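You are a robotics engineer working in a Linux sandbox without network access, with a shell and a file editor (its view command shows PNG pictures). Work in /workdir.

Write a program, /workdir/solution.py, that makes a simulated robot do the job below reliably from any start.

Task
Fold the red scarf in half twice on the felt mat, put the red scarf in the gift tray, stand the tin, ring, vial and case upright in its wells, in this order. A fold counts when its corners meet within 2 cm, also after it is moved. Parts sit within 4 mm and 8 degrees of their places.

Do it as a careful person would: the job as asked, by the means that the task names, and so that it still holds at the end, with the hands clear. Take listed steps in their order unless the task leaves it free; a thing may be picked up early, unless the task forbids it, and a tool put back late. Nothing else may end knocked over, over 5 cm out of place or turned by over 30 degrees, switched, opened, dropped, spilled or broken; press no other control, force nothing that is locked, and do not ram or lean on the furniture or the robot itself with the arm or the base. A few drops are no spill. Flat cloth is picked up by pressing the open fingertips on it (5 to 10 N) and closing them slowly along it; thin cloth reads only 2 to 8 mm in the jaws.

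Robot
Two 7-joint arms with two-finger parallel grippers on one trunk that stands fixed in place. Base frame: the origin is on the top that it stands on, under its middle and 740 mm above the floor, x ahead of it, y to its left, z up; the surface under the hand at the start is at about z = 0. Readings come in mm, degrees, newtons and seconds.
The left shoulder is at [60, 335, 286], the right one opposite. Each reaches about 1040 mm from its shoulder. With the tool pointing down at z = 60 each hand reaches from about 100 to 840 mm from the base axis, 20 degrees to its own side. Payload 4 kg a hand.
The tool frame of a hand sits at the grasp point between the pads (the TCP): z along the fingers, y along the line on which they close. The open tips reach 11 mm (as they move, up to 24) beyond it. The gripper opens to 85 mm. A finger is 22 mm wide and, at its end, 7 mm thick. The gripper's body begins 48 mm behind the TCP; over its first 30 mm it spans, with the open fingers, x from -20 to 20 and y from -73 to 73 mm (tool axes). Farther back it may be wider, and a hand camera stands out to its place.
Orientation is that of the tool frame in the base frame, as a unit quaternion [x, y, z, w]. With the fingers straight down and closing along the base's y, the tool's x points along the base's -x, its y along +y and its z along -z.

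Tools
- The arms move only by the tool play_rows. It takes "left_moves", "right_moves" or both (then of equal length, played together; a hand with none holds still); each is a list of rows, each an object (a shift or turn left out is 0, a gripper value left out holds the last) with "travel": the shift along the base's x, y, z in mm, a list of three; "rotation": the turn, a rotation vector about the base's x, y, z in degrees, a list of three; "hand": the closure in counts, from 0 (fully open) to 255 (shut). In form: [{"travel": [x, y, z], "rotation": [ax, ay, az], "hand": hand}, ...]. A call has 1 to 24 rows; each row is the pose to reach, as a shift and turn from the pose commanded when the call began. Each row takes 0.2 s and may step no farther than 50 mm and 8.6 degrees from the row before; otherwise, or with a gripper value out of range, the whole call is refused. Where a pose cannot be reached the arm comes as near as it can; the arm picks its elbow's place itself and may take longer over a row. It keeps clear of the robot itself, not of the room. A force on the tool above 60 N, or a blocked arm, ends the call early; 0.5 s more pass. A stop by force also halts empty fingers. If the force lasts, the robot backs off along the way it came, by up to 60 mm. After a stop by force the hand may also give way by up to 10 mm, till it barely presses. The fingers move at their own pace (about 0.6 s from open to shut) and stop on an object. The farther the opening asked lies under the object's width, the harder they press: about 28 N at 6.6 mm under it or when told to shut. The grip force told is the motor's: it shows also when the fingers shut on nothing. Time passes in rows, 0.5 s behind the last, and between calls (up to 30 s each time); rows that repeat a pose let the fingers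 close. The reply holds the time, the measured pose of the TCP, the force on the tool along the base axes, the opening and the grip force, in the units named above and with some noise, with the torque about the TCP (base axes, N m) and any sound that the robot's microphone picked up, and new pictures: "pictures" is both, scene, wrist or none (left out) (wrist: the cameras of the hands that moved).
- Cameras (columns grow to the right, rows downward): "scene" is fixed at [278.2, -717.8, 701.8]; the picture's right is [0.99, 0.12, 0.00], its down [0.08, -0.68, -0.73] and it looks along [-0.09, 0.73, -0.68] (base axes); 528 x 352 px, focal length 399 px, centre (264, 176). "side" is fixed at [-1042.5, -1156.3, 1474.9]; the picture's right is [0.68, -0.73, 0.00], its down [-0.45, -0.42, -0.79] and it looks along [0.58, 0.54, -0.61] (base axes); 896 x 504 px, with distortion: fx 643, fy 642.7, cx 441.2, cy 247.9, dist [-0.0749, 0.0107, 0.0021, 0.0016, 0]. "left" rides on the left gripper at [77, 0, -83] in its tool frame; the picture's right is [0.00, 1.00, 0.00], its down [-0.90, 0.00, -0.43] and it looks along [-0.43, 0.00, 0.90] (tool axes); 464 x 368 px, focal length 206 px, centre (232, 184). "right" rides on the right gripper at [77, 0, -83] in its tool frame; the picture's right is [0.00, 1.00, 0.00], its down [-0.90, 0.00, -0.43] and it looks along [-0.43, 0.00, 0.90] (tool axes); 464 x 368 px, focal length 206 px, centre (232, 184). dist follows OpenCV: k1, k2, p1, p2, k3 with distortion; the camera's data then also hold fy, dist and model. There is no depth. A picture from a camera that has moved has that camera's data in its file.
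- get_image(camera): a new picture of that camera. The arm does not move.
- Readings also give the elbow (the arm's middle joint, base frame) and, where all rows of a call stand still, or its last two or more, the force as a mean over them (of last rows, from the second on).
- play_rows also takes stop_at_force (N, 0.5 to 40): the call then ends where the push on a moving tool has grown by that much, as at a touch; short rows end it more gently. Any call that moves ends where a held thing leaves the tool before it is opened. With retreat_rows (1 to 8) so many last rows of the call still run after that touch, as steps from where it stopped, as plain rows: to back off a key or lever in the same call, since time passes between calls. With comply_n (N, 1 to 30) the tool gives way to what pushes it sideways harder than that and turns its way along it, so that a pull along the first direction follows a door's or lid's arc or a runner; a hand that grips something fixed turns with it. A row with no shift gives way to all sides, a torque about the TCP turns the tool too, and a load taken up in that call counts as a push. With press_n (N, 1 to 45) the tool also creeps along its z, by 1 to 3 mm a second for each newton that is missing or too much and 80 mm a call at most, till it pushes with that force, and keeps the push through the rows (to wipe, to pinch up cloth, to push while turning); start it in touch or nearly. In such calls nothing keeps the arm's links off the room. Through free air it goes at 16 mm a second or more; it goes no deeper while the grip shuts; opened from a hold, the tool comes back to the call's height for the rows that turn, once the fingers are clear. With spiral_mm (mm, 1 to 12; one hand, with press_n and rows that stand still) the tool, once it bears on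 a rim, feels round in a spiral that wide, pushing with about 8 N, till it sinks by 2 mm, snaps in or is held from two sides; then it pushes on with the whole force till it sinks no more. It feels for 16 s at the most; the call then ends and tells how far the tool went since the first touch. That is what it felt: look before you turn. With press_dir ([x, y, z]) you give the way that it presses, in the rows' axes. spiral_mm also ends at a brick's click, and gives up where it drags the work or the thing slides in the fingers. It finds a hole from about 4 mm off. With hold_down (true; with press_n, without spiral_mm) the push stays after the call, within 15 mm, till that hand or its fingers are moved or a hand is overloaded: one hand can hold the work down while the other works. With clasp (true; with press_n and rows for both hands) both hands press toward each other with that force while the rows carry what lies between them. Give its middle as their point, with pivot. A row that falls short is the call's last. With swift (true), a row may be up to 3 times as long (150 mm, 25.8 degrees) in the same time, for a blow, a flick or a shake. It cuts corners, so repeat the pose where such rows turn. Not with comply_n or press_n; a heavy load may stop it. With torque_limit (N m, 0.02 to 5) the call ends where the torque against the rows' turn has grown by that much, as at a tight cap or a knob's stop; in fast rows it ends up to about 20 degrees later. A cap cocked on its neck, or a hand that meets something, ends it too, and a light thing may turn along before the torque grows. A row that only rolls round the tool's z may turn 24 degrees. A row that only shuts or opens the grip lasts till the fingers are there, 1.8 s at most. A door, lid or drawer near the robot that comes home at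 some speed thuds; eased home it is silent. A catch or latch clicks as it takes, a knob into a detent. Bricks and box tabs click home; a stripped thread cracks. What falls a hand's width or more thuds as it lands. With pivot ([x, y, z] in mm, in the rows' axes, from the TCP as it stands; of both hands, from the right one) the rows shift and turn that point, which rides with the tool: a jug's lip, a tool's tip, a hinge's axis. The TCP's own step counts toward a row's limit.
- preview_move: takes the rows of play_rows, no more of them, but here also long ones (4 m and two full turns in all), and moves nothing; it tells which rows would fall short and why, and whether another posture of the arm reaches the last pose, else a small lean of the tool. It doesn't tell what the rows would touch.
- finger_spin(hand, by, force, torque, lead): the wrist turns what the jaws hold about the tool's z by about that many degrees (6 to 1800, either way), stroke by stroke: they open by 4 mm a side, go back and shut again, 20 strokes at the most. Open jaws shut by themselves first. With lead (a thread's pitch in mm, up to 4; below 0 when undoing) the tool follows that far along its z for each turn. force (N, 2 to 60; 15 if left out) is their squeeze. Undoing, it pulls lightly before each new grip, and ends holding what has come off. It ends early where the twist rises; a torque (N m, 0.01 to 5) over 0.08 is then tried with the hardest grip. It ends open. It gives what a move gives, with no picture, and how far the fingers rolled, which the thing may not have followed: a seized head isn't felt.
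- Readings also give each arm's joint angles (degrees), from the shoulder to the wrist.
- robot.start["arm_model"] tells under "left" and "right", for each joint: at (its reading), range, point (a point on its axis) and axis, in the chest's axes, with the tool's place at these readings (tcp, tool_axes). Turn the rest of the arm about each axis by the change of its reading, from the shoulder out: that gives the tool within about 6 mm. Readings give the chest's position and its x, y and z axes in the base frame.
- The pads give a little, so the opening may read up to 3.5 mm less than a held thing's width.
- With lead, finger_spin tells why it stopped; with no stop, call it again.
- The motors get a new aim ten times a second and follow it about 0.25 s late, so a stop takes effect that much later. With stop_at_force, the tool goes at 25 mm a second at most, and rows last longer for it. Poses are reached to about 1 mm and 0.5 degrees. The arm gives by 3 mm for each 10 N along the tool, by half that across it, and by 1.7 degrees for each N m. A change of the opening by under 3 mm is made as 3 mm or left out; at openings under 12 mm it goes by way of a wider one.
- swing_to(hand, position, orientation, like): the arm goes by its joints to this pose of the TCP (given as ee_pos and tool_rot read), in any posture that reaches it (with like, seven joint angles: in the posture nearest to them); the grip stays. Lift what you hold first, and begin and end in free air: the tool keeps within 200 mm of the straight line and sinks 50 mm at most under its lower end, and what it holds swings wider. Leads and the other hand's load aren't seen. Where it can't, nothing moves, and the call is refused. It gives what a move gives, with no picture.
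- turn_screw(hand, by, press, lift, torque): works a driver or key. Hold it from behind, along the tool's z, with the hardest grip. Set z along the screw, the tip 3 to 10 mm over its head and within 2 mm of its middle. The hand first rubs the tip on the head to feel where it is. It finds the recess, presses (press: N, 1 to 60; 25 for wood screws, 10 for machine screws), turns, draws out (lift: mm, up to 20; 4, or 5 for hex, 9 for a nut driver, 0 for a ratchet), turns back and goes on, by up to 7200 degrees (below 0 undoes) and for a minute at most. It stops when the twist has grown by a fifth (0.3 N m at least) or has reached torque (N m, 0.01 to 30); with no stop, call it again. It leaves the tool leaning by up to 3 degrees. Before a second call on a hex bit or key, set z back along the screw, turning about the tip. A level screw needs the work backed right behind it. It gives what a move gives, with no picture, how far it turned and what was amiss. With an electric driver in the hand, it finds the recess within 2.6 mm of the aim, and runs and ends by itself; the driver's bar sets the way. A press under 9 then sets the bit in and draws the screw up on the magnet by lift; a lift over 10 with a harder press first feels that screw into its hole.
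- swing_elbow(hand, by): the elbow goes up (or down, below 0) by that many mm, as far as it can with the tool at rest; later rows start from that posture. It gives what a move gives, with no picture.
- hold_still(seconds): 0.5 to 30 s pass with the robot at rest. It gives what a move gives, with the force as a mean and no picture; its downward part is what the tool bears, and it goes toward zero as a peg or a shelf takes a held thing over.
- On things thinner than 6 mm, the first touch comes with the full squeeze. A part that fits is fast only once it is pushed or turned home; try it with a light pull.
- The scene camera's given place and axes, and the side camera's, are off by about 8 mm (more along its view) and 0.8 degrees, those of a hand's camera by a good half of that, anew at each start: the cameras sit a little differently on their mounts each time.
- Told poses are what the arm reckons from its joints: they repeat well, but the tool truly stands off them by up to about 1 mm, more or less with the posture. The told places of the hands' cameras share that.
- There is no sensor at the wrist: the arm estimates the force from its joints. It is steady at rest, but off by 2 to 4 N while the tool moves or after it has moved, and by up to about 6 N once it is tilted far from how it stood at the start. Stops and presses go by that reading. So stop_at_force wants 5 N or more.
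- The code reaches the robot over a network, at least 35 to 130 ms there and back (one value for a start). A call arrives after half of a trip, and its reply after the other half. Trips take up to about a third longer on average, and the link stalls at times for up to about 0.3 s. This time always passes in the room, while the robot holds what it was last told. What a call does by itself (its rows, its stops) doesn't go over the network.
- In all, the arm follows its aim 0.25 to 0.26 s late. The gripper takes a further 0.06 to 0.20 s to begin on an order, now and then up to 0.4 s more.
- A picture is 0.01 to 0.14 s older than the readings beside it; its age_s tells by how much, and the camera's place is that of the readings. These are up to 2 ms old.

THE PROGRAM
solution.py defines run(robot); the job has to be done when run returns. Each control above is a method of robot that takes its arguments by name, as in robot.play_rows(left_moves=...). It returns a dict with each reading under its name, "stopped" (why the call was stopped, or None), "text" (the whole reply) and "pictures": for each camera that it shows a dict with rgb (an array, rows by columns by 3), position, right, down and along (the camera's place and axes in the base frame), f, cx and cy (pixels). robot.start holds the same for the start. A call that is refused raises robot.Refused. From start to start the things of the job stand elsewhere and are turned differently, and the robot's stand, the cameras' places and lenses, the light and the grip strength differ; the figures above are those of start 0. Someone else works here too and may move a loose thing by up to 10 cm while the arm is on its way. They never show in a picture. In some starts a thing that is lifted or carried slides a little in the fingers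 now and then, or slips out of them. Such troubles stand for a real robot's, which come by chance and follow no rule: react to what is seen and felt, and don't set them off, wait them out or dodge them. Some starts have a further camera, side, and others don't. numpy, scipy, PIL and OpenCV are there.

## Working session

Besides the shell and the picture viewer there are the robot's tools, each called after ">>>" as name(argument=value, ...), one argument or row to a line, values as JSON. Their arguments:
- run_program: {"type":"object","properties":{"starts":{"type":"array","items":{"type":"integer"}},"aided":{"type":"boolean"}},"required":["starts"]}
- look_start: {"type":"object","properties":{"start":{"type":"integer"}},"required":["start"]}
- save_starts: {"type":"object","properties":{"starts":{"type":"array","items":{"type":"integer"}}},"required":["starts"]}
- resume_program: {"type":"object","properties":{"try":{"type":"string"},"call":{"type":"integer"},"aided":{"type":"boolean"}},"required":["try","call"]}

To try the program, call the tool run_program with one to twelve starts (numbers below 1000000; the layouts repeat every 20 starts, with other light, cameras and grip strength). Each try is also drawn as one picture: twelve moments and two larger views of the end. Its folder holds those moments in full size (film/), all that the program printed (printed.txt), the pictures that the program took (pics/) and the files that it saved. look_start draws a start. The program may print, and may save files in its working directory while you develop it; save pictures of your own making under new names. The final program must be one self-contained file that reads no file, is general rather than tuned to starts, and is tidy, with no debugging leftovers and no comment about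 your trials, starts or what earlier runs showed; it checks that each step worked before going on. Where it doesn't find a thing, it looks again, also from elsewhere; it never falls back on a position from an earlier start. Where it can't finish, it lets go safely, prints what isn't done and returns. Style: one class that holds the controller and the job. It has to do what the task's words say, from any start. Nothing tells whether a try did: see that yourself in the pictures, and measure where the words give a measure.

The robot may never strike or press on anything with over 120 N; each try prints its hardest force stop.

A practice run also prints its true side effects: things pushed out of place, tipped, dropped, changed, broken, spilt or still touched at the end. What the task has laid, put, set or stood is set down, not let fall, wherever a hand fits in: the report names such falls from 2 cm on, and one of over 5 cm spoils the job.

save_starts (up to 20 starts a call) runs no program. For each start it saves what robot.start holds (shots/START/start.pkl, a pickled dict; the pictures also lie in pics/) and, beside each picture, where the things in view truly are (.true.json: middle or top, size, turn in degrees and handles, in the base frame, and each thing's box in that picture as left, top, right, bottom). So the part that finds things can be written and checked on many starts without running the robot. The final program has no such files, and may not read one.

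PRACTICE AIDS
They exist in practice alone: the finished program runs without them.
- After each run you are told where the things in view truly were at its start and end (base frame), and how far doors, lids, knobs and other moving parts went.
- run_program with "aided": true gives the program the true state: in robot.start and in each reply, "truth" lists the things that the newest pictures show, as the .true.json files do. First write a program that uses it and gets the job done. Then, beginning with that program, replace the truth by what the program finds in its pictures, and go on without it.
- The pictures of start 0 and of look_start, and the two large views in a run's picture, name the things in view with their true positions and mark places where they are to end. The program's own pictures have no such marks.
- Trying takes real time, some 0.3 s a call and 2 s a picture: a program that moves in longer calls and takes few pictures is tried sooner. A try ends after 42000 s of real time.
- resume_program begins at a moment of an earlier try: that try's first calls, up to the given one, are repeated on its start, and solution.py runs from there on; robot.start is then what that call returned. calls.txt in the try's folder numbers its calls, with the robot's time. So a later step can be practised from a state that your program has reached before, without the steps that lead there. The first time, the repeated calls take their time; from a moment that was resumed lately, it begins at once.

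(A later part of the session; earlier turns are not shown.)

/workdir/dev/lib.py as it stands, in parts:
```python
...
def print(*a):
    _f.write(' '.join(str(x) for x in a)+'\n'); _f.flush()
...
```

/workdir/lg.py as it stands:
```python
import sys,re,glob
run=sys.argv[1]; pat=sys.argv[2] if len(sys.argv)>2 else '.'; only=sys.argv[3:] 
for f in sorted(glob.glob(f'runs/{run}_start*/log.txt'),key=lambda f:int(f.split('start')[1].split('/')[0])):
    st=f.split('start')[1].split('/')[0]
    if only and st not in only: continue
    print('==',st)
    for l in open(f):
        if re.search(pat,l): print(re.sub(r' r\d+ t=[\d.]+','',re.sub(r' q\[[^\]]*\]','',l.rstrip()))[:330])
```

>>> run_program(
  starts=[40,60,80,100,120,140,160,180,200,220],
  aided=true,
)

```text
start 40: the program ran to its end; ended at 181 s after 86 calls; force stops 0; side effects: none; picture: runs/013_start40/film.png
truly, at the start (base frame, mm): red scarf middle [400.0, 353.0, 3.0], its own corners [[220.0, 533.0, 3.0], [220.0, 173.0, 3.0], [580.0, 173.0, 3.0], [580.0, 533.0, 3.0]], 100% lying open; felt mat top [460.0, 373.0, 3.0], turned 90.0 degrees; gift tray top [292.0, -37.0, 4.0], turned 90.0 degrees; hair pin tin middle [81.0, -224.0, 13.0], turned -163.0 degrees; wooden scarf ring middle [187.0, -309.0, 13.0], turned 4.0 degrees; glitter vial middle [101.0, -143.0, 21.0], turned -26.0 degrees; brooch case middle [392.0, -306.0, 15.0], turned -133.0 degrees; small wicker basket middle [504.0, -78.0, 20.0], turned -91.0 degrees; gift tray middle [292.0, -77.0, 15.0], turned -90.0 degrees
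truly, at the end (base frame, mm): red scarf middle [405.0, 361.0, 6.0], its own corners [[260.0, 544.0, 3.0], [268.0, 184.0, 3.0], [550.0, 178.0, 3.0], [544.0, 537.0, 3.0]], 81% lying open; felt mat top [460.0, 373.0, 3.0], turned 90.0 degrees; gift tray top [292.0, -37.0, 4.0], turned 90.0 degrees; hair pin tin middle [81.0, -224.0, 13.0], turned -163.0 degrees; wooden scarf ring middle [187.0, -309.0, 13.0], turned 4.0 degrees; glitter vial middle [101.0, -143.0, 21.0], turned -26.0 degrees; brooch case middle [392.0, -306.0, 15.0], turned -133.0 degrees; folded teal t-shirt middle [345.0, 768.0, 31.0], turned -89.0 degrees; folded teal t-shirt middle [355.0, 772.0, 10.0], turned -91.0 degrees; small wicker basket middle [504.0, -78.0, 20.0], turned -91.0 degrees; gift tray middle [292.0, -77.0, 15.0], turned -90.0 degrees; wicker basket middle [645.0, 843.0, 45.0], turned -90.0 degrees; teal t-shirt middle [648.0, 852.0, 40.0], its own corners (two of the hem, then the upper outer ends) [[569.0, 847.0, 9.0], [641.0, 856.0, 9.0], [697.0, 754.0, 9.0], [593.0, 929.0, 9.0]], the middle of its top edge [732.0, 830.0, 13.0], 20% lying open

start 60: the program ran to its end; ended at 181 s after 86 calls; force stops 0; side effects: none; picture: runs/013_start60/film.png
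truly, at the start (base frame, mm): red scarf middle [400.0, 353.0, 3.0], its own corners [[220.0, 533.0, 3.0], [220.0, 173.0, 3.0], [580.0, 173.0, 3.0], [580.0, 533.0, 3.0]], 100% lying open; felt mat top [460.0, 373.0, 3.0], turned 90.0 degrees; gift tray top [292.0, -38.0, 4.0], turned 90.0 degrees; hair pin tin middle [81.0, -224.0, 13.0], turned -163.0 degrees; wooden scarf ring middle [187.0, -309.0, 13.0], turned 4.0 degrees; glitter vial middle [101.0, -143.0, 21.0], turned -26.0 degrees; brooch case middle [392.0, -306.0, 15.0], turned -133.0 degrees; small wicker basket middle [504.0, -79.0, 20.0], turned -91.0 degrees; gift tray middle [292.0, -78.0, 15.0], turned -90.0 degrees; hair stick pattern card middle [619.0, -645.0, 133.0], turned -90.0 degrees; bare hair stick middle [232.0, -447.0, 22.0], turned -90.0 degrees; bare hair stick middle [232.0, -485.0, 22.0], turned -90.0 degrees; stick rest middle [210.0, -485.0, 11.0], turned -90.0 degrees
truly, at the end (base frame, mm): red scarf middle [400.0, 357.0, 5.0], its own corners [[234.0, 528.0, 3.0], [265.0, 170.0, 3.0], [562.0, 187.0, 3.0], [537.0, 546.0, 3.0]], 85% lying open; felt mat top [460.0, 373.0, 3.0], turned 90.0 degrees; gift tray top [292.0, -38.0, 4.0], turned 90.0 degrees; hair pin tin middle [81.0, -224.0, 13.0], turned -163.0 degrees; wooden scarf ring middle [187.0, -309.0, 13.0], turned 4.0 degrees; glitter vial middle [101.0, -143.0, 21.0], turned -26.0 degrees; brooch case middle [392.0, -306.0, 15.0], turned -133.0 degrees; folded teal t-shirt middle [345.0, 768.0, 31.0], turned -89.0 degrees; folded teal t-shirt middle [355.0, 772.0, 10.0], turned -91.0 degrees; small wicker basket middle [504.0, -79.0, 20.0], turned -91.0 degrees; gift tray middle [292.0, -78.0, 15.0], turned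 -90.0 degrees; wicker basket middle [645.0, 842.0, 45.0], turned -90.0 degrees; teal t-shirt middle [648.0, 852.0, 40.0], its own corners (two of the hem, then the upper outer ends) [[569.0, 847.0, 9.0], [641.0, 856.0, 9.0], [697.0, 753.0, 9.0], [593.0, 929.0, 9.0]], the middle of its top edge [732.0, 829.0, 13.0], 20% lying open

start 80: the program ran to its end; ended at 190 s after 86 calls; force stops 0; side effects: none; picture: runs/013_start80/film.png
truly, at the start (base frame, mm): red scarf middle [400.0, 353.0, 3.0], its own corners [[220.0, 533.0, 3.0], [220.0, 173.0, 3.0], [580.0, 173.0, 3.0], [580.0, 533.0, 3.0]], 100% lying open; felt mat top [460.0, 373.0, 3.0], turned 90.0 degrees; gift tray top [292.0, -37.0, 4.0], turned 90.0 degrees; hair pin tin middle [81.0, -224.0, 13.0], turned -163.0 degrees; wooden scarf ring middle [187.0, -309.0, 13.0], turned 4.0 degrees; glitter vial middle [101.0, -143.0, 21.0], turned -26.0 degrees; brooch case middle [392.0, -306.0, 15.0], turned -133.0 degrees; small wicker basket middle [504.0, -78.0, 20.0], turned -91.0 degrees; gift tray middle [292.0, -77.0, 15.0], turned -90.0 degrees; bare hair stick middle [232.0, -446.0, 22.0], turned -90.0 degrees
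truly, at the end (base frame, mm): red scarf middle [404.0, 365.0, 6.0], its own corners [[246.0, 545.0, 3.0], [255.0, 186.0, 3.0], [561.0, 186.0, 3.0], [553.0, 546.0, 3.0]], 86% lying open; felt mat top [460.0, 373.0, 3.0], turned 90.0 degrees; gift tray top [292.0, -37.0, 4.0], turned 90.0 degrees; hair pin tin middle [81.0, -224.0, 13.0], turned -163.0 degrees; wooden scarf ring middle [187.0, -309.0, 13.0], turned 4.0 degrees; glitter vial middle [101.0, -143.0, 21.0], turned -26.0 degrees; brooch case middle [392.0, -306.0, 15.0], turned -133.0 degrees; folded teal t-shirt middle [345.0, 768.0, 31.0], turned -89.0 degrees; folded teal t-shirt middle [355.0, 772.0, 10.0], turned -91.0 degrees; small wicker basket middle [504.0, -78.0, 20.0], turned -91.0 degrees; gift tray middle [292.0, -77.0, 15.0], turned -90.0 degrees; wicker basket middle [645.0, 843.0, 45.0], turned -90.0 degrees

start 100: the program ran to its end; ended at 181 s after 86 calls; force stops 0; side effects: none; picture: runs/013_start100/film.png
truly, at the start (base frame, mm): red scarf middle [400.0, 353.0, 3.0], its own corners [[220.0, 533.0, 3.0], [220.0, 173.0, 3.0], [580.0, 173.0, 3.0], [580.0, 533.0, 3.0]], 100% lying open; felt mat top [460.0, 373.0, 3.0], turned 90.0 degrees; gift tray top [292.0, -37.0, 4.0], turned 90.0 degrees; hair pin tin middle [81.0, -224.0, 13.0], turned -163.0 degrees; wooden scarf ring middle [187.0, -309.0, 13.0], turned 4.0 degrees; glitter vial middle [101.0, -143.0, 21.0], turned -26.0 degrees; brooch case middle [392.0, -306.0, 15.0], turned -133.0 degrees; small wicker basket middle [504.0, -78.0, 20.0], turned -91.0 degrees; gift tray middle [292.0, -77.0, 15.0], turned -90.0 degrees
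truly, at the end (base frame, mm): red scarf middle [410.0, 370.0, 5.0], its own corners [[252.0, 546.0, 3.0], [264.0, 187.0, 3.0], [574.0, 198.0, 3.0], [551.0, 557.0, 3.0]], 86% lying open; felt mat top [460.0, 373.0, 3.0], turned 90.0 degrees; gift tray top [292.0, -37.0, 4.0], turned 90.0 degrees; hair pin tin middle [81.0, -224.0, 13.0], turned -163.0 degrees; wooden scarf ring middle [187.0, -309.0, 13.0], turned 4.0 degrees; glitter vial middle [101.0, -143.0, 21.0], turned -26.0 degrees; brooch case middle [392.0, -306.0, 15.0], turned -133.0 degrees; folded teal t-shirt middle [345.0, 768.0, 31.0], turned -89.0 degrees; folded teal t-shirt middle [355.0, 772.0, 10.0], turned -91.0 degrees; small wicker basket middle [504.0, -78.0, 20.0], turned -91.0 degrees; gift tray middle [292.0, -77.0, 15.0], turned -90.0 degrees; wicker basket middle [645.0, 843.0, 45.0], turned -90.0 degrees; teal t-shirt middle [648.0, 852.0, 40.0], its own corners (two of the hem, then the upper outer ends) [[569.0, 847.0, 9.0], [641.0, 856.0, 9.0], [697.0, 754.0, 9.0], [593.0, 929.0, 9.0]], the middle of its top edge [732.0, 830.0, 13.0], 20% lying open

start 120: the program ran to its end; ended at 168 s after 86 calls; force stops 0; side effects: none; picture: runs/013_start120/film.png
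truly, at the start (base frame, mm): red scarf middle [400.0, 353.0, 3.0], its own corners [[220.0, 533.0, 3.0], [220.0, 173.0, 3.0], [580.0, 173.0, 3.0], [580.0, 533.0, 3.0]], 100% lying open; felt mat top [460.0, 373.0, 3.0], turned 90.0 degrees; gift tray top [292.0, -37.0, 4.0], turned 90.0 degrees; hair pin tin middle [81.0, -224.0, 13.0], turned -163.0 degrees; wooden scarf ring middle [187.0, -309.0, 13.0], turned 4.0 degrees; glitter vial middle [101.0, -143.0, 21.0], turned -26.0 degrees; brooch case middle [392.0, -306.0, 15.0], turned -133.0 degrees; small wicker basket middle [504.0, -78.0, 20.0], turned -91.0 degrees; gift tray middle [292.0, -77.0, 15.0], turned -90.0 degrees; bare hair stick middle [232.0, -446.0, 22.0], turned -90.0 degrees
truly, at the end (base frame, mm): red scarf middle [406.0, 357.0, 5.0], its own corners [[248.0, 532.0, 3.0], [262.0, 173.0, 3.0], [568.0, 184.0, 3.0], [547.0, 543.0, 3.0]], 85% lying open; felt mat top [460.0, 373.0, 3.0], turned 90.0 degrees; gift tray top [292.0, -37.0, 4.0], turned 90.0 degrees; hair pin tin middle [81.0, -224.0, 13.0], turned -163.0 degrees; wooden scarf ring middle [187.0, -309.0, 13.0], turned 4.0 degrees; glitter vial middle [101.0, -143.0, 21.0], turned -26.0 degrees; brooch case middle [392.0, -306.0, 15.0], turned -133.0 degrees; folded teal t-shirt middle [345.0, 768.0, 31.0], turned -89.0 degrees; small wicker basket middle [504.0, -78.0, 20.0], turned -91.0 degrees; folded teal t-shirt middle [355.0, 772.0, 10.0], turned -91.0 degrees; gift tray middle [292.0, -77.0, 15.0], turned -90.0 degrees; wicker basket middle [645.0, 843.0, 45.0], turned -90.0 degrees; teal t-shirt middle [648.0, 852.0, 40.0], its own corners (two of the hem, then the upper outer ends) [[569.0, 847.0, 9.0], [641.0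, 856.0, 9.0], [697.0, 754.0, 9.0], [593.0, 929.0, 9.0]], the middle of its top edge [732.0, 830.0, 13.0], 20% lying open

start 140: the program ran to its end; ended at 180 s after 86 calls; force stops 0; side effects: none; picture: runs/013_start140/film.png
truly, at the start (base frame, mm): red scarf middle [400.0, 353.0, 3.0], its own corners [[220.0, 533.0, 3.0], [220.0, 173.0, 3.0], [580.0, 173.0, 3.0], [580.0, 533.0, 3.0]], 100% lying open; felt mat top [460.0, 373.0, 3.0], turned 90.0 degrees; gift tray top [292.0, -37.0, 4.0], turned 90.0 degrees; hair pin tin middle [81.0, -224.0, 13.0], turned -163.0 degrees; wooden scarf ring middle [187.0, -309.0, 13.0], turned 4.0 degrees; glitter vial middle [101.0, -143.0, 21.0], turned -26.0 degrees; brooch case middle [392.0, -306.0, 15.0], turned -133.0 degrees; small wicker basket middle [504.0, -78.0, 20.0], turned -91.0 degrees; gift tray middle [292.0, -77.0, 15.0], turned -90.0 degrees; bare hair stick middle [232.0, -446.0, 22.0], turned -90.0 degrees
truly, at the end (base frame, mm): red scarf middle [408.0, 368.0, 5.0], its own corners [[247.0, 546.0, 3.0], [251.0, 185.0, 3.0], [579.0, 197.0, 3.0], [547.0, 555.0, 3.0]], 89% lying open; felt mat top [460.0, 373.0, 3.0], turned 90.0 degrees; gift tray top [292.0, -37.0, 4.0], turned 90.0 degrees; hair pin tin middle [81.0, -224.0, 13.0], turned -163.0 degrees; wooden scarf ring middle [187.0, -309.0, 13.0], turned 4.0 degrees; glitter vial middle [101.0, -143.0, 21.0], turned -26.0 degrees; brooch case middle [392.0, -306.0, 15.0], turned -133.0 degrees; folded teal t-shirt middle [345.0, 768.0, 31.0], turned -89.0 degrees; folded teal t-shirt middle [355.0, 772.0, 10.0], turned -91.0 degrees; small wicker basket middle [504.0, -78.0, 20.0], turned -91.0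 degrees; gift tray middle [292.0, -77.0, 15.0], turned -90.0 degrees; wicker basket middle [645.0, 843.0, 45.0], turned -90.0 degrees; teal t-shirt middle [648.0, 852.0, 40.0], its own corners (two of the hem, then the upper outer ends) [[569.0, 847.0, 9.0], [641.0, 856.0, 9.0], [697.0, 754.0, 9.0], [593.0, 929.0, 9.0]], the middle of its top edge [732.0, 830.0, 13.0], 20% lying open

start 160: the program ran to its end; ended at 186 s after 86 calls; force stops 0; side effects: none; picture: runs/013_start160/film.png
truly, at the start (base frame, mm): red scarf middle [400.0, 353.0, 3.0], its own corners [[220.0, 533.0, 3.0], [220.0, 173.0, 3.0], [580.0, 173.0, 3.0], [580.0, 533.0, 3.0]], 100% lying open; felt mat top [460.0, 373.0, 3.0], turned 90.0 degrees; gift tray top [292.0, -37.0, 4.0], turned 90.0 degrees; hair pin tin middle [81.0, -224.0, 13.0], turned -163.0 degrees; wooden scarf ring middle [187.0, -309.0, 13.0], turned 4.0 degrees; glitter vial middle [101.0, -143.0, 21.0], turned -26.0 degrees; brooch case middle [392.0, -306.0, 15.0], turned -133.0 degrees; small wicker basket middle [504.0, -78.0, 20.0], turned -91.0 degrees; gift tray middle [292.0, -77.0, 15.0], turned -90.0 degrees
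truly, at the end (base frame, mm): red scarf middle [402.0, 366.0, 5.0], its own corners [[240.0, 546.0, 3.0], [239.0, 186.0, 3.0], [568.0, 189.0, 3.0], [556.0, 548.0, 3.0]], 90% lying open; felt mat top [460.0, 373.0, 3.0], turned 90.0 degrees; gift tray top [292.0, -37.0, 4.0], turned 90.0 degrees; hair pin tin middle [81.0, -224.0, 13.0], turned -163.0 degrees; wooden scarf ring middle [187.0, -309.0, 13.0], turned 4.0 degrees; glitter vial middle [101.0, -143.0, 21.0], turned -26.0 degrees; brooch case middle [392.0, -306.0, 15.0], turned -133.0 degrees; folded teal t-shirt middle [345.0, 768.0, 31.0], turned -89.0 degrees; folded teal t-shirt middle [355.0, 772.0, 10.0], turned -91.0 degrees; small wicker basket middle [504.0, -78.0, 20.0], turned -91.0 degrees; gift tray middle [292.0, -77.0, 15.0], turned -90.0 degrees; wicker basket middle [645.0, 843.0, 45.0], turned -90.0 degrees; teal t-shirt middle [648.0, 852.0, 40.0], its own corners (two of the hem, then the upper outer ends) [[569.0, 847.0, 9.0], [641.0, 856.0, 9.0], [697.0, 754.0, 9.0], [593.0, 929.0, 9.0]], the middle of its top edge [732.0, 830.0, 13.0], 20% lying open

start 180: the program ran to its end; ended at 188 s after 86 calls; force stops 0; side effects: none; picture: runs/013_start180/film.png
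truly, at the start (base frame, mm): red scarf middle [400.0, 353.0, 3.0], its own corners [[220.0, 533.0, 3.0], [220.0, 173.0, 3.0], [580.0, 173.0, 3.0], [580.0, 533.0, 3.0]], 100% lying open; felt mat top [460.0, 373.0, 3.0], turned 90.0 degrees; gift tray top [292.0, -38.0, 4.0], turned 90.0 degrees; hair pin tin middle [81.0, -224.0, 13.0], turned -163.0 degrees; wooden scarf ring middle [187.0, -309.0, 13.0], turned 4.0 degrees; glitter vial middle [101.0, -143.0, 21.0], turned -26.0 degrees; brooch case middle [392.0, -306.0, 15.0], turned -133.0 degrees; small wicker basket middle [504.0, -79.0, 20.0], turned -91.0 degrees; gift tray middle [292.0, -78.0, 15.0], turned -90.0 degrees
truly, at the end (base frame, mm): red scarf middle [402.0, 361.0, 5.0], its own corners [[237.0, 536.0, 7.0], [256.0, 177.0, 3.0], [565.0, 185.0, 3.0], [551.0, 544.0, 3.0]], 87% lying open; felt mat top [460.0, 373.0, 3.0], turned 90.0 degrees; gift tray top [292.0, -38.0, 4.0], turned 90.0 degrees; hair pin tin middle [81.0, -224.0, 13.0], turned -163.0 degrees; wooden scarf ring middle [187.0, -309.0, 13.0], turned 4.0 degrees; glitter vial middle [101.0, -143.0, 21.0], turned -26.0 degrees; brooch case middle [392.0, -306.0, 15.0], turned -133.0 degrees; folded teal t-shirt middle [345.0, 768.0, 31.0], turned -89.0 degrees; folded teal t-shirt middle [355.0, 772.0, 10.0], turned -91.0 degrees; small wicker basket middle [504.0, -79.0, 20.0], turned -91.0 degrees; gift tray middle [292.0, -78.0, 15.0], turned -90.0 degrees; wicker basket middle [645.0, 842.0, 45.0], turned -90.0 degrees; teal t-shirt middle [648.0, 852.0, 40.0], its own corners (two of the hem, then the upper outer ends) [[569.0, 847.0, 9.0], [641.0, 856.0, 9.0], [697.0, 753.0, 9.0], [593.0, 929.0, 9.0]], the middle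 of its top edge [732.0, 829.0, 13.0], 20% lying open

start 200: the program ran to its end; ended at 171 s after 86 calls; force stops 0; side effects: none; picture: runs/013_start200/film.png
truly, at the start (base frame, mm): red scarf middle [400.0, 353.0, 3.0], its own corners [[220.0, 533.0, 3.0], [220.0, 173.0, 3.0], [580.0, 173.0, 3.0], [580.0, 533.0, 3.0]], 100% lying open; felt mat top [460.0, 373.0, 3.0], turned 90.0 degrees; gift tray top [292.0, -37.0, 4.0], turned 90.0 degrees; hair pin tin middle [81.0, -224.0, 13.0], turned -163.0 degrees; wooden scarf ring middle [187.0, -309.0, 13.0], turned 4.0 degrees; glitter vial middle [101.0, -143.0, 21.0], turned -26.0 degrees; brooch case middle [392.0, -306.0, 15.0], turned -133.0 degrees; small wicker basket middle [504.0, -78.0, 20.0], turned -91.0 degrees; gift tray middle [292.0, -77.0, 15.0], turned -90.0 degrees
truly, at the end (base frame, mm): red scarf middle [406.0, 348.0, 5.0], its own corners [[251.0, 530.0, 3.0], [254.0, 171.0, 3.0], [556.0, 164.0, 17.0], [566.0, 523.0, 3.0]], 87% lying open; felt mat top [460.0, 373.0, 3.0], turned 90.0 degrees; gift tray top [292.0, -37.0, 4.0], turned 90.0 degrees; hair pin tin middle [81.0, -224.0, 13.0], turned -163.0 degrees; wooden scarf ring middle [187.0, -309.0, 13.0], turned 4.0 degrees; glitter vial middle [101.0, -143.0, 21.0], turned -26.0 degrees; brooch case middle [392.0, -306.0, 15.0], turned -133.0 degrees; folded teal t-shirt middle [345.0, 768.0, 31.0], turned -89.0 degrees; small wicker basket middle [504.0, -78.0, 20.0], turned -91.0 degrees; folded teal t-shirt middle [355.0, 772.0, 10.0], turned -91.0 degrees; gift tray middle [292.0, -77.0, 15.0], turned -90.0 degrees; wicker basket middle [645.0, 843.0, 45.0], turned -90.0 degrees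; teal t-shirt middle [648.0, 852.0, 40.0], its own corners (two of the hem, then the upper outer ends) [[569.0, 847.0, 9.0], [641.0, 856.0, 9.0], [697.0, 754.0, 9.0], [593.0, 929.0, 9.0]], the middle of its top edge [732.0, 830.0, 13.0], 20% lying open

start 220: the program ran to its end; ended at 196 s after 86 calls; force stops 0; side effects: none; picture: runs/013_start220/film.png
truly, at the start (base frame, mm): red scarf middle [400.0, 353.0, 3.0], its own corners [[220.0, 533.0, 3.0], [220.0, 173.0, 3.0], [580.0, 173.0, 3.0], [580.0, 533.0, 3.0]], 100% lying open; felt mat top [460.0, 373.0, 3.0], turned 90.0 degrees; gift tray top [292.0, -37.0, 4.0], turned 90.0 degrees; hair pin tin middle [81.0, -224.0, 13.0], turned -163.0 degrees; wooden scarf ring middle [187.0, -309.0, 13.0], turned 4.0 degrees; glitter vial middle [101.0, -143.0, 21.0], turned -26.0 degrees; brooch case middle [392.0, -306.0, 15.0], turned -133.0 degrees; small wicker basket middle [504.0, -78.0, 20.0], turned -91.0 degrees; gift tray middle [292.0, -77.0, 15.0], turned -90.0 degrees
truly, at the end (base frame, mm): red scarf middle [409.0, 363.0, 6.0], its own corners [[249.0, 537.0, 4.0], [277.0, 178.0, 3.0], [569.0, 191.0, 3.0], [545.0, 550.0, 3.0]], 84% lying open; felt mat top [460.0, 373.0, 3.0], turned 90.0 degrees; gift tray top [292.0, -37.0, 4.0], turned 90.0 degrees; hair pin tin middle [81.0, -224.0, 13.0], turned -163.0 degrees; wooden scarf ring middle [187.0, -309.0, 13.0], turned 4.0 degrees; glitter vial middle [101.0, -143.0, 21.0], turned -26.0 degrees; brooch case middle [392.0, -306.0, 15.0], turned -133.0 degrees; folded teal t-shirt middle [345.0, 768.0, 31.0], turned -89.0 degrees; folded teal t-shirt middle [355.0, 772.0, 10.0], turned -91.0 degrees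; small wicker basket middle [504.0, -78.0, 20.0], turned -91.0 degrees; gift tray middle [292.0, -77.0, 15.0], turned -90.0 degrees; wicker basket middle [645.0, 843.0, 45.0], turned -90.0 degrees; teal t-shirt middle [648.0, 852.0, 40.0], its own corners (two of the hem, then the upper outer ends) [[569.0, 847.0, 9.0], [641.0, 856.0, 9.0], [697.0, 754.0, 9.0], [593.0, 929.0, 9.0]], the middle of its top edge [732.0, 830.0, 13.0], 20% lying open
```

```bash
cd /workdir; python3 lg.py 013 '^T|REFUSED|out of reach' 40 60| cut -c1-170; cat > an.py <<'E'
import sys,glob,numpy as np
def table(run):
    R=[]
    for f in glob.glob(f'runs/{run}_start*/log.txt'):
        for l in open(f):
            if l.startswith('T '):
                t=l.replace('|','').split(); d={'k':int(t[1])}; d.update({a:float(b) for a,b in zip(t[2::2],t[3::2])}); R.append(d)
    return R
E
python3 - <<'E'
from an import *
R=table('013'); print(len(R)); R=[r for r in R if r['t0']<=4]; print(len(R))
for key in ('F','w','tilt','ins','off','k'):
    print(key,{v:f"{sum(r['t1']>7 for r in R if r[key]==v)}/{sum(r[key]==v for r in R)}" for v in sorted({r[key] for r in R})})
E
```

```text
== 40
T 0 F 30 w 44 tilt 0 ins 21 off 0 | f 30 t0 3.0 g0 0 closed 23 t1 3.0 g1 30 t2 7.0 g2 34
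T 1 F 44 w 28 tilt 0 ins 12 off 6 | f 37 t0 7.0 g0 -1 closed 22 t1 22.0 g1 27 t2 18.0 g2 21
T 2 F 10 w 52 tilt 25 ins 12 off 0 | f 10 t0 18.0 g0 33 closed 21 t1 21.0 g1 55 t2 18.0 g2 37
T 3 F 20 w 44 tilt 12 ins 30 off 6 | f 18 t0 18.0 g0 21 closed 24 t1 19.0 g1 51 t2 18.0 g2 27
T 4 F 44 w 28 tilt 25 ins 3 off 0 | f 41 t0 18.0 g0 38 closed 15 t1 18.0 g1 38 t2 18.0 g2 38
T 5 F 30 w 28 tilt 0 ins 21 off 0 | f 28 t0 18.0 g0 28 closed 23 t1 19.0 g1 54 t2 18.0 g2 36
T 6 F 44 w 36 tilt 12 ins 3 off 0 | f 41 t0 31.0 g0 39 closed 5 t1 31.0 g1 39 t2 31.0 g2 43
T 7 F 44 w 28 tilt 25 ins 3 off 0 | f 36 t0 31.0 g0 37 closed 22 t1 18.0 g1 59 t2 18.0 g2 50
T 8 F 44 w 28 tilt 12 ins 12 off 0 | f 43 t0 18.0 g0 35 closed 23 t1 23.0 g1 65 t2 22.0 g2 55
T 9 F 30 w 36 tilt 12 ins 30 off 0 | f 31 t0 22.0 g0 50 closed 23 t1 26.0 g1 74 t2 31.0 g2 78
T 10 F 44 w 36 tilt 25 ins 12 off 6 | f 42 t0 30.0 g0 57 closed 24 t1 30.0 g1 79 t2 30.0 g2 72
T 11 F 20 w 28 tilt 12 ins 12 off 0 | f 20 t0 30.0 g0 68 closed 23 t1 28.0 g1 79 t2 28.0 g2 77
T 12 F 30 w 36 tilt 25 ins 21 off 12 | f 31 t0 28.0 g0 71 closed 23 t1 27.0 g1 94 t2 27.0 g2 71
T 13 F 20 w 52 tilt 12 ins 30 off 0 | f 18 t0 27.0 g0 77 closed 22 t1 28.0 g1 111 t2 28.0 g2 78
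== 60
T 0 F 10 w 36 tilt 12 ins 3 off 12 | f 9 t0 3.0 g0 0 closed 22 t1 3.0 g1 17 t2 12.0 g2 12
T 1 F 10 w 52 tilt 25 ins 30 off 12 | f 11 t0 11.0 g0 0 closed 22 t1 12.0 g1 26 t2 17.0 g2 29
T 2 F 44 w 44 tilt 0 ins 30 off 12 | f 42 t0 17.0 g0 11 closed 25 t1 18.0 g1 42 t2 17.0 g2 27
T 3 F 44 w 28 tilt 12 ins 21 off 0 | f 35 t0 17.0 g0 28 closed 28 t1 18.0 g1 64 t2 19.0 g2 60
T 4 F 44 w 44 tilt 12 ins 3 off 0 | f 42 t0 20.0 g0 30 closed 26 t1 20.0 g1 34 t2 20.0 g2 32
T 5 F 30 w 36 tilt 25 ins 12 off 6 | f 28 t0 20.0 g0 58 closed 27 t1 20.0 g1 58 t2 20.0 g2 58
T 6 F 10 w 44 tilt 0 ins 21 off 6 | f 10 t0 20.0 g0 33 closed 22 t1 20.0 g1 55 t2 20.0 g2 34
T 7 F 10 w 52 tilt 12 ins 30 off 0 | f 12 t0 20.0 g0 58 closed 22 t1 24.0 g1 81 t2 18.0 g2 59
T 8 F 44 w 36 tilt 0 ins 21 off 0 | f 44 t0 20.0 g0 38 closed 26 t1 19.0 g1 61 t2 18.0 g2 48
T 9 F 10 w 28 tilt 12 ins 3 off 12 | f 11 t0 18.0 g0 58 closed 11 t1 18.0 g1 58 t2 18.0 g2 58
T 10 F 30 w 52 tilt 12 ins 30 off 12 | f 30 t0 18.0 g0 49 closed 24 t1 18.0 g1 72 t2 18.0 g2 49
T 11 F 44 w 44 tilt 12 ins 30 off 6 | f 34 t0 18.0 g0 58 closed 25 t1 23.0 g1 85 t2 19.0 g2 62
T 12 F 20 w 28 tilt 12 ins 3 off 6 | f 20 t0 20.0 g0 54 closed 25 t1 20.0 g1 56 t2 20.0 g2 55
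T 13 F 10 w 36 tilt 0 ins 3 off 0 | f 10 t0 20.0 g0 63 closed 11 t1 20.0 g1 63 t2 20.0 g2 63
140
14
F {10.0: '1/4', 20.0: '2/3', 30.0: '1/3', 44.0: '2/4'}
w {28.0: '2/2', 36.0: '1/2', 44.0: '3/7', 52.0: '0/3'}
tilt {0.0: '3/7', 12.0: '2/5', 25.0: '1/2'}
ins {3.0: '1/4', 12.0: '2/2', 21.0: '3/8'}
off {0.0: '2/7', 6.0: '3/4', 12.0: '1/3'}
k {0: '2/10', 1: '4/4'}
```

```bash
cd /workdir; python3 lg.py 013 '^T [01] ' | grep -v == | cut -c3-170; python3 lg.py 013 '^\[[3-8] ' 40; python3 - <<'E'
from an import *
import collections
R=table('013'); print(sorted(collections.Counter(int(r[k]) for r in R for k in('t1','t2')).items()))
E
```

```text
0 F 30 w 44 tilt 0 ins 21 off 0 | f 30 t0 3.0 g0 0 closed 23 t1 3.0 g1 30 t2 7.0 g2 34
1 F 44 w 28 tilt 0 ins 12 off 6 | f 37 t0 7.0 g0 -1 closed 22 t1 22.0 g1 27 t2 18.0 g2 21
0 F 10 w 36 tilt 12 ins 3 off 12 | f 9 t0 3.0 g0 0 closed 22 t1 3.0 g1 17 t2 12.0 g2 12
1 F 10 w 52 tilt 25 ins 30 off 12 | f 11 t0 11.0 g0 0 closed 22 t1 12.0 g1 26 t2 17.0 g2 29
0 F 44 w 44 tilt 0 ins 3 off 6 | f 44 t0 3.0 g0 0 closed 24 t1 17.0 g1 26 t2 12.0 g2 13
1 F 10 w 36 tilt 12 ins 3 off 6 | f 10 t0 13.0 g0 0 closed 23 t1 18.0 g1 22 t2 17.0 g2 12
0 F 44 w 52 tilt 0 ins 21 off 0 | f 42 t0 3.0 g0 0 closed 24 t1 3.0 g1 27 t2 3.0 g2 33
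1 F 20 w 36 tilt 0 ins 21 off 12 | f 20 t0 3.0 g0 0 closed 23 t1 18.0 g1 28 t2 16.0 g2 10
0 F 20 w 52 tilt 0 ins 3 off 6 | f 20 t0 3.0 g0 0 closed 24 t1 3.0 g1 26 t2 3.0 g2 22
1 F 20 w 28 tilt 12 ins 12 off 6 | f 19 t0 3.0 g0 -1 closed 22 t1 14.0 g1 35 t2 18.0 g2 34
0 F 30 w 44 tilt 25 ins 21 off 12 | f 30 t0 3.0 g0 0 closed 22 t1 3.0 g1 25 t2 3.0 g2 26
1 F 30 w 28 tilt 0 ins 12 off 6 | f 29 t0 3.0 g0 0 closed 22 t1 20.0 g1 27 t2 18.0 g2 14
0 F 10 w 44 tilt 12 ins 21 off 0 | f 11 t0 3.0 g0 0 closed 21 t1 10.0 g1 26 t2 19.0 g2 32
1 F 20 w 28 tilt 12 ins 12 off 6 | f 21 t0 16.0 g0 0 closed 23 t1 16.0 g1 16 t2 15.0 g2 14
0 F 10 w 44 tilt 12 ins 21 off 0 | f 11 t0 3.0 g0 0 closed 20 t1 3.0 g1 27 t2 22.0 g2 27
1 F 30 w 52 tilt 0 ins 12 off 0 | f 30 t0 21.0 g0 0 closed 21 t1 20.0 g1 23 t2 20.0 g2 17
0 F 10 w 44 tilt 0 ins 21 off 0 | f 12 t0 3.0 g0 0 closed 22 t1 3.0 g1 31 t2 10.0 g2 24
1 F 10 w 44 tilt 0 ins 30 off 6 | f 10 t0 8.0 g0 0 closed 22 t1 8.0 g1 26 t2 13.0 g2 27
0 F 44 w 52 tilt 12 ins 3 off 0 | f 42 t0 3.0 g0 0 closed 24 t1 3.0 g1 26 t2 3.0 g2 27
1 F 44 w 44 tilt 25 ins 21 off 0 | f 36 t0 4.0 g0 0 closed 24 t1 18.0 g1 31 t2 17.0 g2 25
== 40
[3 down ] l[400,511,26] F[-2,0,2] w43.9 g0 S[[220,533,3],[220,173,3],[580,173,3],[580,533,3]] top3 op1.0
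[4 press ] l[401,511,26] F[-5,-3,30] w46.4 g7 S[[220,533,3],[220,173,3],[580,173,3],[580,533,3]] top3 op1.0
[5 slide ] l[401,513,28] F[-5,-2,31] w20.8 g6 S[[235,543,3],[220,183,3],[580,184,3],[565,543,3]] top3 op0.98
[6 slide ] l[401,512,28] F[-1,-1,10] w19.6 g1 S[[238,545,3],[220,185,3],[580,186,3],[562,545,3]] top3 op0.98
[7 slide ] l[401,512,22] F[-3,0,14] w60.5 g4 S[[235,548,3],[220,188,3],[581,190,3],[561,549,3]] top7 op0.98
[8 slide ] l[400,511,48] F[0,0,0] w57.2 g0 S[[235,548,3],[220,188,3],[581,190,3],[561,549,3]] top7 op0.98 stopped in row 1 (left hand): the held thing left the tool; the commanded pose is now the measured one
[(3, 12), (7, 1), (8, 1), (10, 2), (12, 3), (13, 1), (14, 1), (15, 11), (16, 4), (17, 15), (18, 44), (19, 30), (20, 47), (21, 22), (22, 13), (23, 8), (24, 7), (25, 5), (26, 6), (27, 11), (28, 20), (29, 5), (30, 5), (31, 4), (36, 1), (37, 1)]
```

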